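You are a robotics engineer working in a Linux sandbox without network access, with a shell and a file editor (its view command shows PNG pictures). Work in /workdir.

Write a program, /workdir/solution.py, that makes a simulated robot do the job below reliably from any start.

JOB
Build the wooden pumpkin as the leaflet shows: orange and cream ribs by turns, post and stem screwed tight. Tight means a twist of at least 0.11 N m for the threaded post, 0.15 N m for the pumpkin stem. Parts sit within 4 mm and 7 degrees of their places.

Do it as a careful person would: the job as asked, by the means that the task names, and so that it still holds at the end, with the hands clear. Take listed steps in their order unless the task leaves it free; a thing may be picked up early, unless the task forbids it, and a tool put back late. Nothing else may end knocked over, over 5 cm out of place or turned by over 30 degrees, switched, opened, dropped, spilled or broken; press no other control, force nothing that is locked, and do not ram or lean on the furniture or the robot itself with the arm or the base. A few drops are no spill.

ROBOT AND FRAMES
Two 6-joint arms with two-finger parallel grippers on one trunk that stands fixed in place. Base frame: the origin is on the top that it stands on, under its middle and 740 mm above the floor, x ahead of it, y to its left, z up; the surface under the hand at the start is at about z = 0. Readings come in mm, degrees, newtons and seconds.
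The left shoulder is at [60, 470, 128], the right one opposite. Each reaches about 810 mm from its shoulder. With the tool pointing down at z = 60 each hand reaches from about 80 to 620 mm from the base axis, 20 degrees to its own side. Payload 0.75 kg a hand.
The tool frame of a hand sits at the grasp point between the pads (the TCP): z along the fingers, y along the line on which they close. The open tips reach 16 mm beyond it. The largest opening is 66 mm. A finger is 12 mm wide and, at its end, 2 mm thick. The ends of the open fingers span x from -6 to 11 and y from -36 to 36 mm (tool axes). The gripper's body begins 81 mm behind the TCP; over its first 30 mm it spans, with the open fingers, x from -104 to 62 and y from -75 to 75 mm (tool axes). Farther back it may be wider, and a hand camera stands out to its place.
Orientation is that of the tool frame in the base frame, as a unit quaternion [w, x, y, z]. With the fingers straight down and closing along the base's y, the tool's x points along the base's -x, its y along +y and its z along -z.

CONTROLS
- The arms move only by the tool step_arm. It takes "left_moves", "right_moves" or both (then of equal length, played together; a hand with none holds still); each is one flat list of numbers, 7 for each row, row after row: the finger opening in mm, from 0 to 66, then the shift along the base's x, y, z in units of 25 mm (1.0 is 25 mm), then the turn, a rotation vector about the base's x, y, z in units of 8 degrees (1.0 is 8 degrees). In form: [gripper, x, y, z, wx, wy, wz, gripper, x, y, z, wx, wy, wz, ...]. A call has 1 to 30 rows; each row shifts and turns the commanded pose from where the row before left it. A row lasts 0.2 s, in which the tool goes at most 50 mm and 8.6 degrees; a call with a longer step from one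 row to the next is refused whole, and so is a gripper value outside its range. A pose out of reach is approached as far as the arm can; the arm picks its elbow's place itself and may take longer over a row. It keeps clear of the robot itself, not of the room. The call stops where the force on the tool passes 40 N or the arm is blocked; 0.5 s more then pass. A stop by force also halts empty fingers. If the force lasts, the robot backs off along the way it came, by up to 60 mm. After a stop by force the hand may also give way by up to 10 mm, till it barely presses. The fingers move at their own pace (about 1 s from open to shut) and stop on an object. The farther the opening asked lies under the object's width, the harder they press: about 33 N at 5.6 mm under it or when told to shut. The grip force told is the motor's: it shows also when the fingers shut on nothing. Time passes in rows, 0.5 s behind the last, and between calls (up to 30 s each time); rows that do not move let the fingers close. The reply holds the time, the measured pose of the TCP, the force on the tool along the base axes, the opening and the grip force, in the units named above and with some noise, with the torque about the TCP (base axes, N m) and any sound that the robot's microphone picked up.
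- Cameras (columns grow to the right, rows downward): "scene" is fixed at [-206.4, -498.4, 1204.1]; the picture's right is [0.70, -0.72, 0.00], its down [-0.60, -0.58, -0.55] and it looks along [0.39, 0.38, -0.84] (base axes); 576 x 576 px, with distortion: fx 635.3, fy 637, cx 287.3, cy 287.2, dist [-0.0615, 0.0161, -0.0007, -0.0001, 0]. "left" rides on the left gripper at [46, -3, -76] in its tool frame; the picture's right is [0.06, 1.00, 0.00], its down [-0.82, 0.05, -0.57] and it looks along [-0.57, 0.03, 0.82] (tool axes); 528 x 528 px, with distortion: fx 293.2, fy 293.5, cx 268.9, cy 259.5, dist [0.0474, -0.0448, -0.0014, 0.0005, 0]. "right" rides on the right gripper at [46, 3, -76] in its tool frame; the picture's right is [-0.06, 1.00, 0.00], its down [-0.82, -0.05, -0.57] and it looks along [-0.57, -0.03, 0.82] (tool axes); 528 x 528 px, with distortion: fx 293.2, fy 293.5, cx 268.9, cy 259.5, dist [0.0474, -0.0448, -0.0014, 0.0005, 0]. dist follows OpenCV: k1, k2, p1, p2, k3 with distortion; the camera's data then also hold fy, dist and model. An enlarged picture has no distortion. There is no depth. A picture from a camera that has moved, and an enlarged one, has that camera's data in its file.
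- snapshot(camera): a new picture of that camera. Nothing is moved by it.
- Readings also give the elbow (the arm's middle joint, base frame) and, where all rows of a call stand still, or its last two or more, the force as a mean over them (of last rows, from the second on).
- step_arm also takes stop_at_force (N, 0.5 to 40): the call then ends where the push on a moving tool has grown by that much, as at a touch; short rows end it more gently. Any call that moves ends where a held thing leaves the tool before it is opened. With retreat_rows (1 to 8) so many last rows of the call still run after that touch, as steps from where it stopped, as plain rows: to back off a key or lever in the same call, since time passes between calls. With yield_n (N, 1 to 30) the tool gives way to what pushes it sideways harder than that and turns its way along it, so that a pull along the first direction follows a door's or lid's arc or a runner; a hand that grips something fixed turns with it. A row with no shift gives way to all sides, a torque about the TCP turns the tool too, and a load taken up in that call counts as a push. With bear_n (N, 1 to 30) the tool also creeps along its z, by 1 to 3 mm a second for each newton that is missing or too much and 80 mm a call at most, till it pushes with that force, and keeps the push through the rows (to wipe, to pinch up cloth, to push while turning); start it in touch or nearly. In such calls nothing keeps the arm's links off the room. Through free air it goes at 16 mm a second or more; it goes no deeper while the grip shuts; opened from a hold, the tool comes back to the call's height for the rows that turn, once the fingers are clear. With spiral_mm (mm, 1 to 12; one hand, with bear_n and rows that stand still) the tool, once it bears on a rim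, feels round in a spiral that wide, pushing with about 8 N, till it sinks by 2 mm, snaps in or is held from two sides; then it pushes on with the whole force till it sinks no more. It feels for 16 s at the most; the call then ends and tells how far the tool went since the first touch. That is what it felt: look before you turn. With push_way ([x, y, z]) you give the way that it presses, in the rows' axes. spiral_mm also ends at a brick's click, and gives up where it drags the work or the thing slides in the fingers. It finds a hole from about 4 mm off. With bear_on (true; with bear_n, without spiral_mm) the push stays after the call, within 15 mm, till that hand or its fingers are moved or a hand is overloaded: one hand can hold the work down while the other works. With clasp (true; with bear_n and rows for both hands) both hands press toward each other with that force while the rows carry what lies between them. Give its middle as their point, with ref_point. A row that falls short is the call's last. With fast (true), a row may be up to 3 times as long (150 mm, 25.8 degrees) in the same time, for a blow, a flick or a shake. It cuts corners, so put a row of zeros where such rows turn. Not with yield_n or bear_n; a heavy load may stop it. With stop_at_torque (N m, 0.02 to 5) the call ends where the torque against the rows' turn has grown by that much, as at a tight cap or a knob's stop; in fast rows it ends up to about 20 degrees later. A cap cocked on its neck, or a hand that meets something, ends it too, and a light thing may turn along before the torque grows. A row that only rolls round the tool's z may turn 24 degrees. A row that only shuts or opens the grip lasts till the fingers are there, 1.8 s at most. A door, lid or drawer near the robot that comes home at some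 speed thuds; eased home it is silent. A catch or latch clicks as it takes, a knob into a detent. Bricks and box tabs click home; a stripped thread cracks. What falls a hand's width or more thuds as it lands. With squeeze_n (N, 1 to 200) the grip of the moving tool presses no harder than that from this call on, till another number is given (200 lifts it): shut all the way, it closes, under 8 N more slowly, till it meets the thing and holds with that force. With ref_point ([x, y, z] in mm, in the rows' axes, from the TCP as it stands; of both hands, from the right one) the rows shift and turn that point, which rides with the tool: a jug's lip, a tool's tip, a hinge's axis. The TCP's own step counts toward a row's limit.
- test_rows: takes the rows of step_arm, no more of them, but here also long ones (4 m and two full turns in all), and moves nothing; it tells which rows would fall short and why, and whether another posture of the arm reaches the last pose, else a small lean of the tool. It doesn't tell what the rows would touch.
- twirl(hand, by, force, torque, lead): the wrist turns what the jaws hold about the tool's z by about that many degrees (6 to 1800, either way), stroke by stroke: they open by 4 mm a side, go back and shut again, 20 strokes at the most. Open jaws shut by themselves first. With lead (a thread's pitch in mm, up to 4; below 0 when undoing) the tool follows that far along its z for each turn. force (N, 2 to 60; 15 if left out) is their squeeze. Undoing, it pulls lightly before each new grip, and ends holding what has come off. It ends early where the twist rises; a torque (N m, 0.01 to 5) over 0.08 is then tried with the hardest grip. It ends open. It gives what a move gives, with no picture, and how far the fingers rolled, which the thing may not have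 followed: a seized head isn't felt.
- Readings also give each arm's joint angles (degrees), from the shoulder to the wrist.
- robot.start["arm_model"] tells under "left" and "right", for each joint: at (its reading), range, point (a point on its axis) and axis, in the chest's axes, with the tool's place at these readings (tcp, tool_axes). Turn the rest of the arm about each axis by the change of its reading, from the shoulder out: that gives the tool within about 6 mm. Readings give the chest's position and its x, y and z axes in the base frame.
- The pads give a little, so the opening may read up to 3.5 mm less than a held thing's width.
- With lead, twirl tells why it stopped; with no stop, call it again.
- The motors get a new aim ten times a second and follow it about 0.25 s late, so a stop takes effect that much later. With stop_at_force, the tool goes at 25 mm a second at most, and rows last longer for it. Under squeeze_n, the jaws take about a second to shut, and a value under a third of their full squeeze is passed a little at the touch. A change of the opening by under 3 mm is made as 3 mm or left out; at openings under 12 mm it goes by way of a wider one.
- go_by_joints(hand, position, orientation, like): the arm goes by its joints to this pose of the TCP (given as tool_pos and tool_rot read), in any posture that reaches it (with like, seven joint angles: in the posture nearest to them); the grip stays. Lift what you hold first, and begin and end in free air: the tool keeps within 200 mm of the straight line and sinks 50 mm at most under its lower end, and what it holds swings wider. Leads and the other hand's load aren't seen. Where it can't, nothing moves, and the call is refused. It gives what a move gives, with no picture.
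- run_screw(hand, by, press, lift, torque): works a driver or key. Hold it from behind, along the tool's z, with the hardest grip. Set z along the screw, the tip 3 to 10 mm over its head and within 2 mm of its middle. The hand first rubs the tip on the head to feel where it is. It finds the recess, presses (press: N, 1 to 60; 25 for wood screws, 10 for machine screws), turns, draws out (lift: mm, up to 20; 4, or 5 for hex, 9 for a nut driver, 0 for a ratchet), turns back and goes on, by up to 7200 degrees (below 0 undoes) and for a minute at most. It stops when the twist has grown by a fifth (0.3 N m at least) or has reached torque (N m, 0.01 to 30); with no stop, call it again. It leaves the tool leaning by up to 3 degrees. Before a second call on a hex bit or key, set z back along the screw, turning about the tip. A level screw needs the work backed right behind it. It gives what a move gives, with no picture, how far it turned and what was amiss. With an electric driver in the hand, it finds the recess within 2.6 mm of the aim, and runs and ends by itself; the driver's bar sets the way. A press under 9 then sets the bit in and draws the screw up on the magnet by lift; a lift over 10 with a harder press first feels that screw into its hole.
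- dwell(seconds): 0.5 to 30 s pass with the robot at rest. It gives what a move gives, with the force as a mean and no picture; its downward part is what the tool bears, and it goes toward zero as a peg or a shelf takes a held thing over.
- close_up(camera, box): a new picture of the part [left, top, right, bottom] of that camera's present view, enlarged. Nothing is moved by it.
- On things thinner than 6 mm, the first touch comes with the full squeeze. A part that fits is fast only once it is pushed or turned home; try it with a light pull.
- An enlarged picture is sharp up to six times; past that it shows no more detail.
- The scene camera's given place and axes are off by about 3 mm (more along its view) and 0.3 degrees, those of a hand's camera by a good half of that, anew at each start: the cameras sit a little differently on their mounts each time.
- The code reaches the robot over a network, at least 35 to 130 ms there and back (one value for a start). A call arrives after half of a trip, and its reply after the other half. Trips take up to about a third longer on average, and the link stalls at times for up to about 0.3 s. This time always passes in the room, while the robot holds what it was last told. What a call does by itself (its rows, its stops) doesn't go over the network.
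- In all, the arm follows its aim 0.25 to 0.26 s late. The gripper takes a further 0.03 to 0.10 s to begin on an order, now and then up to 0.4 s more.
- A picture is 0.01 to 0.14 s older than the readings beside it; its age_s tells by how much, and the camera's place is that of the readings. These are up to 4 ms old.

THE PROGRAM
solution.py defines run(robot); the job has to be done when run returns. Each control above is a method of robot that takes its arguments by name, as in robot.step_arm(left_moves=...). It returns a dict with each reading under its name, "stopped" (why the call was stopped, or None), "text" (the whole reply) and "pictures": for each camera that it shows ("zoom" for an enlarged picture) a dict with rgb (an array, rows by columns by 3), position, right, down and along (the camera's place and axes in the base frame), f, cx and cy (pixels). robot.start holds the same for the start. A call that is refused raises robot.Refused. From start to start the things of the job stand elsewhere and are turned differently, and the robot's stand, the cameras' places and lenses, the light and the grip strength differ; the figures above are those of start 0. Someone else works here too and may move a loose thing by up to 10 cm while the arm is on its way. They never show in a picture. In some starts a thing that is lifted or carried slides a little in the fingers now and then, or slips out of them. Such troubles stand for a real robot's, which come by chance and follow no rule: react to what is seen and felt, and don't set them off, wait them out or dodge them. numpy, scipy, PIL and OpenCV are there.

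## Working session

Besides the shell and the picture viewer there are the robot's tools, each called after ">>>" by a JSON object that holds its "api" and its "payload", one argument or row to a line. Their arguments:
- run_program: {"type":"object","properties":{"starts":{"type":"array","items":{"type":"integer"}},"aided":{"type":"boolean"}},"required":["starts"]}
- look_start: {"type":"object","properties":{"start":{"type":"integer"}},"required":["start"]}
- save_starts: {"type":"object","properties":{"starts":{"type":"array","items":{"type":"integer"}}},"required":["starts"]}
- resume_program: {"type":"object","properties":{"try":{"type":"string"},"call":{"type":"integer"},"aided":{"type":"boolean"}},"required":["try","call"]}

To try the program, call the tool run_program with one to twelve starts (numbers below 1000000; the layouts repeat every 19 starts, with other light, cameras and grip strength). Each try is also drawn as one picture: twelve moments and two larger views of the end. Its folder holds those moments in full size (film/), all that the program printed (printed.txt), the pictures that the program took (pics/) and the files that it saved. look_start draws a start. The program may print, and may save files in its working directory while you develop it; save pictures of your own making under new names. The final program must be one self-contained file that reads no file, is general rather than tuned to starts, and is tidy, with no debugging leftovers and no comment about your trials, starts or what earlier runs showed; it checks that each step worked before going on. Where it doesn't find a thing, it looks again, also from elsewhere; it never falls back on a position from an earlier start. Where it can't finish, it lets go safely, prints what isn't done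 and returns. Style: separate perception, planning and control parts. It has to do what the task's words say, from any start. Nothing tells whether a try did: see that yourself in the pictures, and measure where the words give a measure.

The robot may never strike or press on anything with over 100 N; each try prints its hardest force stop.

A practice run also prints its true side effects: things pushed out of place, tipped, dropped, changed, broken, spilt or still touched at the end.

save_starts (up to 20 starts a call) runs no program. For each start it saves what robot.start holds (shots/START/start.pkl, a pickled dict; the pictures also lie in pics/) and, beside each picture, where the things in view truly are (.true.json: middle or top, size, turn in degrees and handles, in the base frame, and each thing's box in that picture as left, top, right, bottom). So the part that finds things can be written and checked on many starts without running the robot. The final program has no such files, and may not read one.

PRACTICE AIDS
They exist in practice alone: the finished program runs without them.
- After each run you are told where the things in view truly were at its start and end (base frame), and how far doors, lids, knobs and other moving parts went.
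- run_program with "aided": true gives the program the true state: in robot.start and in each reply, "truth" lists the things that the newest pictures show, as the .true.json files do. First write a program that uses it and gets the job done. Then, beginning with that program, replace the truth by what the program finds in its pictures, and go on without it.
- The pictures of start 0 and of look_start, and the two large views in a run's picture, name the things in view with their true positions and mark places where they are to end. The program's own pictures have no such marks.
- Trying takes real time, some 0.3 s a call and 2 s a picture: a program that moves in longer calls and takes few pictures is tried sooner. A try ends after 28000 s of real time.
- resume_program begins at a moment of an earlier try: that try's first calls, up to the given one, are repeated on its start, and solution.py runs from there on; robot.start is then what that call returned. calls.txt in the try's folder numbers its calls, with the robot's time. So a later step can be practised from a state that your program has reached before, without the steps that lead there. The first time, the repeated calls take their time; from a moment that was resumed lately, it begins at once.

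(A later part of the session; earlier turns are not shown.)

```bash
cd /workdir && cat src/l_hands.py src/m_job.py dbg.py x7.py mk.sh vs.py p1.py
```

```text
# =====================================================================================
# Control: picking a part up and putting it in its place
# =====================================================================================

Plan = namedtuple("Plan", "cost arm grasp")


class Hands(Cell):
    """Handles one part at a time. A seat is a part's final pose in the frame of the thing that takes it."""
    LIFT, HOVER, STROKE = 30.0, 16.0, 160.0

    def plan(self, part, places):
        """The best arm and grasp that take a part from where it is to one of the places."""
        kind, bodies, options = part.kind, self.world.bodies(), []
        for arm in self.arms:
            picks = holds(arm.chain, kind, kind.grasps, [part.world()], self.LIFT)
            puts = holds(arm.chain, kind, kind.grasps, places, kind.depth + self.HOVER)
            options += [(grasp.cost + pick[0].cost + put[0].cost, arm, grasp, pick, put)
                        for grasp, pick, put in zip(kind.grasps, picks, puts) if pick and put]
        best = Plan(np.inf, None, None)
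        for least, arm, grasp, *ends in sorted(options, key=first):
            if least < best.cost:
                ends = [clear_hold(choices, arm.chain, bodies) for choices in ends]
                if all(ends):
                    best = min(best, Plan(grasp.cost + ends[0].cost + ends[1].cost, arm, grasp), key=first)
        return best

    def hold(self, arm, part, grasp, places, rise):
        hold = clear_hold(holds(arm.chain, part.kind, [grasp], places, rise)[0], arm.chain,
                          self.world.bodies(without=[part]), least=1.0)
        if hold is None:
            raise Trouble(f"the {arm.side} hand has no room to hold the {part.name}")
        return hold

    def inspect(self, arm, part, near):
        """Go and look at a part with the arm's camera."""
        for joints in self.vantages(arm, thinned(part.points(), 30), near)[:2]:
            self.travel(arm, joints)
            if self.eyes.look_at(arm, part):
                return
        raise Trouble(f"the {part.name} is not where it was")

    def reach_for(self, arm, part, grasp):
        """Bring the open fingers round a part."""
        self.inspect(arm, part, self.hold(arm, part, grasp, [part.world()], self.LIFT).joints[1])
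        hold = self.hold(arm, part, grasp, [part.world()], self.LIFT)
        tool = inverse(part.world()) @ hold.place @ grasp.place
        arm.grip(opening_for(grasp))
        self.travel(arm, hold.joints[1])
        if not self.eyes.look_at(arm, part):
            raise Trouble(f"the {part.name} is not where it was")
        arm.settle(part.world() @ tool @ BACK_OFF, within=2.0)
        arm.slide(part.world() @ tool @ shift(z=-6))
        arm.glide((part.world() @ tool)[:3, 3])

    def pick(self, arm, part, grasp):
        self.reach_for(arm, part, grasp)
        arm.take(part, grasp)
        arm.glide(arm.tool.world()[:3, 3] + 18 * UP, within=3.0, free=False)
        arm.slide(shift(z=self.LIFT - 18) @ arm.tool.world())

    def watch(self, arm, target):
        """Take the other arm to where it sees the lower end of the held part from the side."""
        watcher, part = self.other(arm), arm.part
        points = part.points()
        points = np.r_[thinned(points[points[:, 2] < points[:, 2].min() + 35], 20), target + 6 * np.eye(3)]
        swept = np.r_[arm.balls(), arm.balls() - [0, 0, 40, 0], arm.balls() + [0, 0, 40, 0]]
        across = arm.tool.world()[:3, 1]
        vantages = self.vantages(watcher, points, watcher.joints, swept,
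                                 lambda ways: 0.6 * np.abs(ways @ across) + 0.4 * length(ways[:, :2]))
        if len(vantages):
            watcher.grip(OPEN)
            self.travel(watcher, vantages[0])

    def offset(self, part, onto, seat):
        """Where the part's tip is from the mouth of its place."""
        return carry(part.world(), part.kind.tip) - carry(onto.world() @ seat, part.kind.tip) - part.kind.depth * UP

    def aim(self, arm, onto, seat, gap):
        """Bring the held part's tip right over its place, `gap` above it, by the joints' readings."""
        kind = arm.part.kind
        arm.settle(shift(z=kind.depth + gap) @ onto.world() @ seat @ inverse(arm.in_hand()),
                   carry(arm.in_hand(), kind.tip))

    def gauge(self, part, onto, seat, loose=()):
        return self.eyes.gauge(part, onto, carry(shift(z=part.kind.depth) @ onto.world() @ seat, part.kind.tip), loose)

    def align(self, arm, onto, seat, gap, within):
        """Aim till the cameras confirm it."""
        part = arm.part
        for _ in range(4):
            fit = self.gauge(part, onto, seat)
            offset = self.offset(part, onto, seat)
            turned = to_twist(part.world() @ inverse(onto.world() @ seat))[3:]
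            if length(offset[:2]) < within and abs(offset[2] - gap) < max(1.5, gap / 3) and np.abs(turned).max() < 1.2:
                return
            self.aim(arm, onto, seat, gap)

    def hover(self, arm, onto, seats):
        part, kind = arm.part, arm.part.kind
        grasp = arm.grasp._replace(place=inverse(arm.in_hand()))
        hold = self.hold(arm, part, grasp, [onto.world() @ seat for seat in seats], kind.depth + self.HOVER)
        seat = inverse(onto.world()) @ hold.place
        self.travel(arm, hold.joints[2])
        self.watch(arm, carry(shift(z=kind.depth) @ hold.place, kind.tip))
        self.align(arm, onto, seat, self.HOVER, within=2.0)
        return seat

    def press_in(self, arm, onto, seat):
        """Lower the held part, steering its tip, till it stops; tell how deep it has gone."""
        part = arm.part
        tip = carry(arm.in_hand(), part.kind.tip)
        for _ in range(50):
            x, y, gap = self.offset(part, onto, seat)
            if gap < -2.5:
                arm.creep((0, 0, -3), tip)
            elif gap > 1 and np.hypot(x, y) > 0.9 + 0.3 * max(gap - 3, 0):
                arm.creep((-x, -y, np.clip(3 - gap, -2, 1)), tip, free=gap > 2)
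            else:
                arm.creep((-x, -y, -2), tip)
            if arm.overtravel() > (5 if gap > -3 else 7):
                break
        return -self.offset(part, onto, seat)[2]

    def insert(self, arm, onto, seat):
        part, depth = arm.part, arm.part.kind.entry
        for _ in range(5):
            arm.ease()
            self.aim(arm, onto, seat, 5)
            self.gauge(part, onto, seat)
            if self.press_in(arm, onto, seat) > depth - 2:
                self.gauge(part, onto, seat)
                if -self.offset(part, onto, seat)[2] > depth - 2:
                    return
        raise Trouble(f"the {part.name} does not go in")

    def release(self, arm, onto):
        part = arm.part
        arm.ease()
        part.frame.attach(onto.frame)
        arm.let_go()
        arm.slide(arm.tool.world() @ BACK_OFF)

    def seated(self, part, onto, seat):
        """Say whether the cameras show a part in its place."""
        part.frame.parent, part.frame.local = onto.frame, seat
        fit = self.gauge(part, onto, seat, loose=[part])
        off = to_twist(inverse(seat) @ part.frame.local)
        return fit.support(part.body) > 0.5 and length(off[:3]) < 3.0 and length(off[3:]) < 5.0

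    def stroke(self, arm, friction, goal, snug):
        """Turn the gripped part till the wrist is at its end, the goal is reached or the fingers may have slipped.

        Gives the highest twist that the part has borne.
        """
        twists = [0.1 * snug]
        while arm.command[5] < self.STROKE and sum(twist > 0.11 for twist in twists) < 4:
            step = 20 if max(twists[-2:]) < 0.08 else 4
            twists.append(arm.roll(min(arm.command[5] + step, self.STROKE), step=8) - friction)
            if np.mean(twists[-2:]) > goal:
                break
        return np.convolve(twists, [0.5, 0.5]).max()

    def screw_down(self, arm, part, onto, seat, twist):
        """Turn a part stroke by stroke, with the hand upright over it, till it has borne well over the twist."""
        grasp, goal, borne = part.kind.grasps[0], twist + 0.07, []
        self.reach_for(arm, part, grasp)
        arm.roll(-self.STROKE)
        friction = np.mean([arm.roll(arm.command[5] + 4) for _ in range(8)][1:])
        while len(borne) < 12 and max(borne, default=0) < goal and sum(value > 0.11 for value in borne) < 4:
            snug = max(borne, default=0) > 0.08
            arm.roll(-40 if snug else -self.STROKE)
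            self.gauge(part, onto, seat, loose=[part])
            tool = upright(part.world()) @ grasp.place
            arm.settle(tool @ turn(z=bearing((inverse(tool) @ arm.tool.world())[:3, 0])), within=0.7)
            arm.grip(0.0)
            arm.creep((0, 0, -3))
            borne.append(self.stroke(arm, friction, goal, snug))
            arm.ease()
            arm.grip(opening_for(grasp))
        arm.slide(arm.tool.world() @ BACK_OFF)
        if max(borne) < twist + 0.02:
            raise Trouble(f"the {part.name} does not come tight")


# =====================================================================================
# The job
# =====================================================================================

SLOTS = [turn(z=45 * slot) @ shift(SLOT_RADIUS) for slot in range(8)]


class Job(Hands):
    def mount(self, part, onto, seats):
        plan = self.plan(part, [onto.world() @ seat for seat in seats])
        if plan.arm is None:
            raise Trouble(f"no hand can take the {part.name} to its place")
        self.pick(plan.arm, part, plan.grasp)
        seat = self.hover(plan.arm, onto, seats)
        self.insert(plan.arm, onto, seat)
        self.release(plan.arm, onto)
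        self.seated(part, onto, shift(z=part.kind.depth - part.kind.entry) @ seat)
        return seat

    def tighten(self, part, onto, seat, twist):
        costs = {arm: min((hold.cost for hold in holds(arm.chain, part.kind, part.kind.grasps[:1], [part.world()], 0)[0]),
                          default=np.inf) for arm in self.arms}
        arm = min(costs, key=costs.get)
        if gaps(self.other(arm).balls(), np.array([[*carry(part.world(), (0, 0, 230)), 130]])) < 0:
            self.park(self.other(arm))
        self.screw_down(arm, part, onto, seat, twist)
        self.seated(part, onto, seat)

    def share_slots(self):
        """Give each rib the slot that is easiest to reach, the colours by turns."""
        ribs, base = self.world.ribs, self.world.base.world()
        costs = np.minimum([[self.plan(rib, [base @ seat]).cost for seat in SLOTS] for rib in ribs], 100)
        orange = np.array([rib.material == "orange" for rib in ribs])
        options = [costs + 1000 * (orange[:, None] != (np.arange(8) % 2 == parity)) for parity in (0, 1)]
        best = min(options, key=lambda option: option[linear_sum_assignment(option)].sum())
        return dict(zip(ribs, linear_sum_assignment(best)[1]))



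# ---- development aids ----
import time as _time, pickle as _pickle, os as _os, traceback as _tb
np.set_printoptions(linewidth=220, suppress=True, precision=2)
class _D: n=0; truth={}; t0=_time.process_time(); clock=0; pics=0; log=[]; cell=None; save=True
def say(*a): print(f"[{_D.n:3d} {_D.clock:5.0f}s cpu{_time.process_time()-_D.t0:4.0f}]", *a, flush=True)
class Spy:
    def __init__(s, robot): s.r=robot; s.start=robot.start; s.Refused=robot.Refused; s._truth(robot.start)
    def _truth(s, r):
        t=r.get('truth')
        if t: _D.truth=t['things'] if isinstance(t,dict) else t
    def __getattr__(s, name):
        def call(**k):
            r=getattr(s.r,name)(**k); _D.n+=1; _D.clock=r.get('clock',_D.clock); s._truth(r); _D.last=r
            if 'right_ft_torque' in r: _D.move=r
            if r.get('stopped'): say('STOPPED',name,r['stopped'])
            for a in r:
                if a not in('stopped','text','truth','pictures','taken','clock') and not a.startswith(('left_','right_','chest')) and 'joints allow' not in a and 'times;' not in a: say('NOTE',name,a,':',r[a])
            return r
        return call
def _overlay(fit,view,size=528):
    im=view.rgb.copy(); 
    for c in fit.contours:
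        if c.view is not view: continue
        uv=view.project(c.points,c.body.world())
        for p,o in zip(uv,c.hits()): cv2.circle(im,tuple(np.round(p*16).astype(int)),14,(0,255,0) if o else (255,0,255),-1,cv2.LINE_AA,4)
    return cv2.resize(im,(size,size),interpolation=cv2.INTER_AREA)
_Fit=Fit
class Fit(_Fit):
    def __init__(s,views,bodies,slacks,blockers,reach=6.0):
        _Fit.__init__(s,views,bodies,slacks,blockers,reach)
        names={}
        if _D.cell:
            names={t.frame:t.name for t in _D.cell.world.things}
            for a in _D.cell.arms: names[a.tool]=a.side; names[a.pads]='pads'
        _D.pics+=1; tag=f'f{_D.n:04d}_{_D.pics}'
        big=[(names.get(f,'cam'),c) for f,c in zip(s.frames,s.changes) if np.abs(c).max()>0.6]
        say('  fit',tag,' '.join(f"{names.get(b.frame,'?').split()[-1]}:"+'/'.join(f'{s.support(b,v):.2f}' for v in views) for b in bodies if b.material),'|',' '.join(f'{n}{np.round(c,1)}' for n,c in big))
        if _D.save: cv2.imwrite(tag+'.jpg',np.hstack([_overlay(s,v) for v in views])[...,::-1],[cv2.IMWRITE_JPEG_QUALITY,88])
_cell_init=Cell.__init__
def _ci(s,robot): _D.cell=s; _cell_init(s,robot)
Cell.__init__=_ci
def trace(cls,*names):
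    for name in names:
        def wrap_(f,name=name):
            def g(s,*a,**k):
                say(name,*[getattr(x,'name',getattr(x,'side','')) for x in (s,*a) if hasattr(x,'name') or hasattr(x,'side')])
                try: return f(s,*a,**k)
                except Trouble as e: say('TROUBLE in',name,':',e); raise
            return g
        setattr(cls,name,wrap_(getattr(cls,name)))
def truth(*words):
    for t in _D.truth:
        if any(w in t['name'] for w in words): say('  truth',t['name'],t['centre'],'yaw',t['yaw'],'tilt',t['tilt'],t['foot_top_z'])
def show_world(cell):
    for t in cell.world.things:
        if t.frame.parent is None: say('  world',t.name,t.world()[:3,3],round(bearing(t.world()[:,0]),1),'MISSING' if t in cell.world.missing else '')
_learn=Calibration.learn
def _le(s,*a):
    _learn(s,*a); say('  calib',np.array([length(w@to_twist(b@s.chain.tool(s.true(r))@s.mount)) for r,b,w in s.sightings]),s.values[[1,2,3,4,5,18,19,20,21,22,23]])
Calibration.learn=_le
def dump(cell,name):
    """checkpoint of the program's knowledge"""
    w=cell.world; frames=[t.frame for t in w.things]+[a.pads for a in cell.arms]
    st=dict(things=[(t.frame.local,None if t.frame.parent is None else frames.index(t.frame.parent)) for t in w.things],missing=[w.things.index(t) for t in w.missing],
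        fixtures=w.fixtures[3:] and [(b.shape.facets[0][0][:,:2],b.shape.far) for b in w.fixtures[3:]],scene=cell.eyes.scene.frame.local,
        arms=[dict(d={k:getattr(a,k) for k in('fix','opening','command','in_step','wanted','play','most_play','owed','read','gap')},cal=a.calibration.values,pads=a.pads.local,colour=cell.eyes.cameras[a].lens.table_colour,
                   part=a.part and w.things.index(a.part),grasp=a.grasp and tuple(a.grasp)) for a in cell.arms],extra=getattr(cell,'extra',None))
    _pickle.dump(st,open(name+'.pkl','wb')); say('CHECKPOINT',name,'call',_D.n)
def load(cls,robot,start,path):
    spy=Spy(robot); spy.start=_pickle.load(open(f'/workdir/shots/{start}/start.pkl','rb')); cell=cls(spy); st=_pickle.load(open(path,'rb'))
    w=cell.world; frames=[t.frame for t in w.things]+[a.pads for a in cell.arms]
    for t,(l,p) in zip(w.things,st['things']): t.frame.local=l; t.frame.parent=None if p is None else frames[p]
    w.missing=[w.things[k] for k in st['missing']]
    for o,h in st['fixtures']: w.add_obstacle(o,h)
    cell.eyes.scene.frame.local=st['scene']; cell.extra=st['extra']
    for a,d in zip(cell.arms,st['arms']):
        a.__dict__.update(d['d']); a.calibration.adopt(np.r_[d['cal'],np.zeros(24-len(d['cal']))]); a.pads.local=d['pads']; cell.eyes.cameras[a].lens.table_colour=d['colour']
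        a.part=None if d['part'] is None else w.things[d['part']]; a.grasp=d['grasp'] and Grasp(*d['grasp']); a.refresh()
    return cell
_creep=Arm.creep; _D.creeps=[]
def _cr(s,step,point=(0,0,0),free=False):
    c0,r0,p0=s.command,s.read,carry(s.tool.world(),point); _creep(s,step,point,free)
    _D.creeps.append((_D.n,s.side,free,c0,r0,s.command,s.read,np.array(step,float),carry(s.tool.world(),point)-p0,s.most_play))
    if len(_D.creeps)%20==0: _pickle.dump(_D.creeps,open('creeps.pkl','wb'))
Arm.creep=_cr
def after(cls,name,show):
    f=getattr(cls,name)
    def g(s,*a,**k):
        n=_D.n; r=f(s,*a,**k); t=show(s,r,_D.n-n,*a,**k)
        if t: say(*t)
        return r
    setattr(cls,name,g)
def _rel(part,onto,seat): return to_twist(inverse(onto.world()@seat)@part.world())
after(Hands,'gauge',lambda s,fit,n,part,onto,seat,loose=():('   gauge',s.offset(part,onto,seat),_rel(part,onto,seat)[3:],f'sup {fit.support(part.body):.2f}',*[to_twist(a.pads.local) for a in s.arms if a.part]))
after(Hands,'press_in',lambda s,r,n,arm,*a:('   pressed',round(r,1),'calls',n,arm.force,arm.most_play))
after(Hands,'seated',lambda s,r,n,part,onto,seat:('   SEATED' if r else '   NOT-SEATED',part.name,_rel(part,onto,seat)))
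after(Hands,'stroke',lambda s,r,n,arm,fr,goal,snug:('   stroke',round(r,3),'friction',round(fr,3),'calls',n,'gap',arm.gap))
after(Arm,'take',lambda s,r,n,*a:('   took',s.gap,_D.move[s.side+'_finger_force']))
trace(Hands,'pick','hover','release','screw_down')
def run(robot):
    c=Job(Spy(robot)); w=c.world
    try:
        _D.save=False; c.survey(); _D.save=True; dump(c,'survey')
        seat=c.mount(w.post,w.base,[np.eye(4)]); c.tighten(w.post,w.base,np.eye(4),POST_TWIST); dump(c,'post')
        sl=c.share_slots(); c.extra=[sl[r] for r in w.ribs]
        for k,r in enumerate(sorted(w.ribs,key=lambda r:r.material!='orange')): c.mount(r,w.base,[SLOTS[sl[r]]]); dump(c,f'rib{k}')
        c.mount(w.crown,w.post,[turn(z=45*sl[r])@shift(z=CROWN_SEAT) for r in w.ribs if r.material=='orange']); dump(c,'crown')
        c.mount(w.stem,w.post,[shift(z=CROWN_SEAT+21)]); dump(c,'stem'); c.tighten(w.stem,w.post,shift(z=CROWN_SEAT+21),STEM_TWIST); dump(c,'tight')
        for k,l in enumerate(w.leaves): c.mount(l,w.crown,[turn(z=180*k)@shift(21,0,21)])
        for a in c.arms: c.park(a)
    except Exception: print(_tb.format_exc()[-900:])
    print(' '*1500)
#!/bin/bash
# build an experiment: library files + script
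cat "$@" > /workdir/solution.py
import sys,cv2,glob,numpy as np
d=sorted(glob.glob('runs/*'))[-1] if not sys.argv[1].startswith('runs') else sys.argv.pop(1)
ims=[cv2.imread(f) for t in sys.argv[1:] for f in sorted(glob.glob(f'{d}/f{int(t):04d}_*.jpg'))[-1:]]
w=max(i.shape[1] for i in ims)
rows=[];cur=[]
tiles=[i[:,k:k+528] for i in ims for k in range(0,i.shape[1],528)]
c=3 if len(tiles)>2 else len(tiles)
while len(tiles)%c: tiles.append(tiles[0]*0)
cv2.imwrite('m.png',np.vstack([np.hstack(tiles[k:k+c]) for k in range(0,len(tiles),c)]))
import sys,time; exec(''.join(open(f).read() for f in sorted(__import__('glob').glob('src/[a-y]_*.py'))))
import pickle,glob,json
np.set_printoptions(precision=2,suppress=True,linewidth=200)
def say(*a): print(*a)
class R: pass
def offline(s):
    r=R(); r.start=pickle.load(open(f'shots/{s}/start.pkl','rb')); c=Job(r); w=c.world
    T=[t for f in glob.glob(f'shots/{s}/pics/*.true.json') for t in json.load(open(f))['things']]
    names={'round pumpkin base':w.base,'long rib rack':w.holders[0],'short rib rack':w.holders[1],'leaf block':w.holders[2],'green crown':w.crown,'pumpkin stem':w.stem}
    for t in T:
        if t['name'] in names:
            W=shift(*t['centre'])@turn(z=t['yaw']); n=t['name']
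            names[n].frame.local=W@shift(z=5) if 'base' in n else W@turn(z=-90)@shift(z=-11) if 'rack' in n or 'block' in n else W@shift(z=-t['size'][2]/2)
            if names[n] in w.missing: w.missing.remove(names[n])
    return c
if __name__=='__main__':
  for s in map(int,sys.argv[1:]):
    c=offline(s); w=c.world; t0=time.time(); out=[]
    print('start',s,w.base.world()[:2,3],'missing',[t.name for t in w.missing])
    def do(part,onto,seats):
        if w.carrier(part) in w.missing: out.append(part.name+':?')
        else:
            p=c.plan(part,[onto.world()@x for x in seats]); out.append(f"{part.name}:{p.arm and p.arm.side[0]}{p.cost:.1f}/{p.grasp and 180-tilt(p.grasp.place) or 0:.0f}")
        part.frame.parent,part.frame.local=onto.frame,seats[0]
        if part in w.missing: w.missing.remove(part)
        if part.kind.round: out.append(str([round(float(min((h.cost for h in holds(a.chain,part.kind,part.kind.grasps[:1],[shift(z=5)@part.world()],0)[0]),default=np.inf)),1) for a in c.arms]))
    do(w.post,w.base,[np.eye(4)])
    sl=c.share_slots()
    for r in sorted(w.ribs,key=lambda r:r.material!='orange'): do(r,w.base,[SLOTS[sl[r]]])
    do(w.crown,w.post,[turn(z=45*sl[r])@shift(z=118) for r in w.ribs if r.material=='orange'])
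    do(w.stem,w.post,[shift(z=139)])
    for k,l in enumerate(w.leaves): do(l,w.crown,[turn(z=180*k)@shift(21,0,21)])
    print(' '.join(out).replace('orange rib','o').replace('cream rib','c'),f'{time.time()-t0:.0f}s')
```

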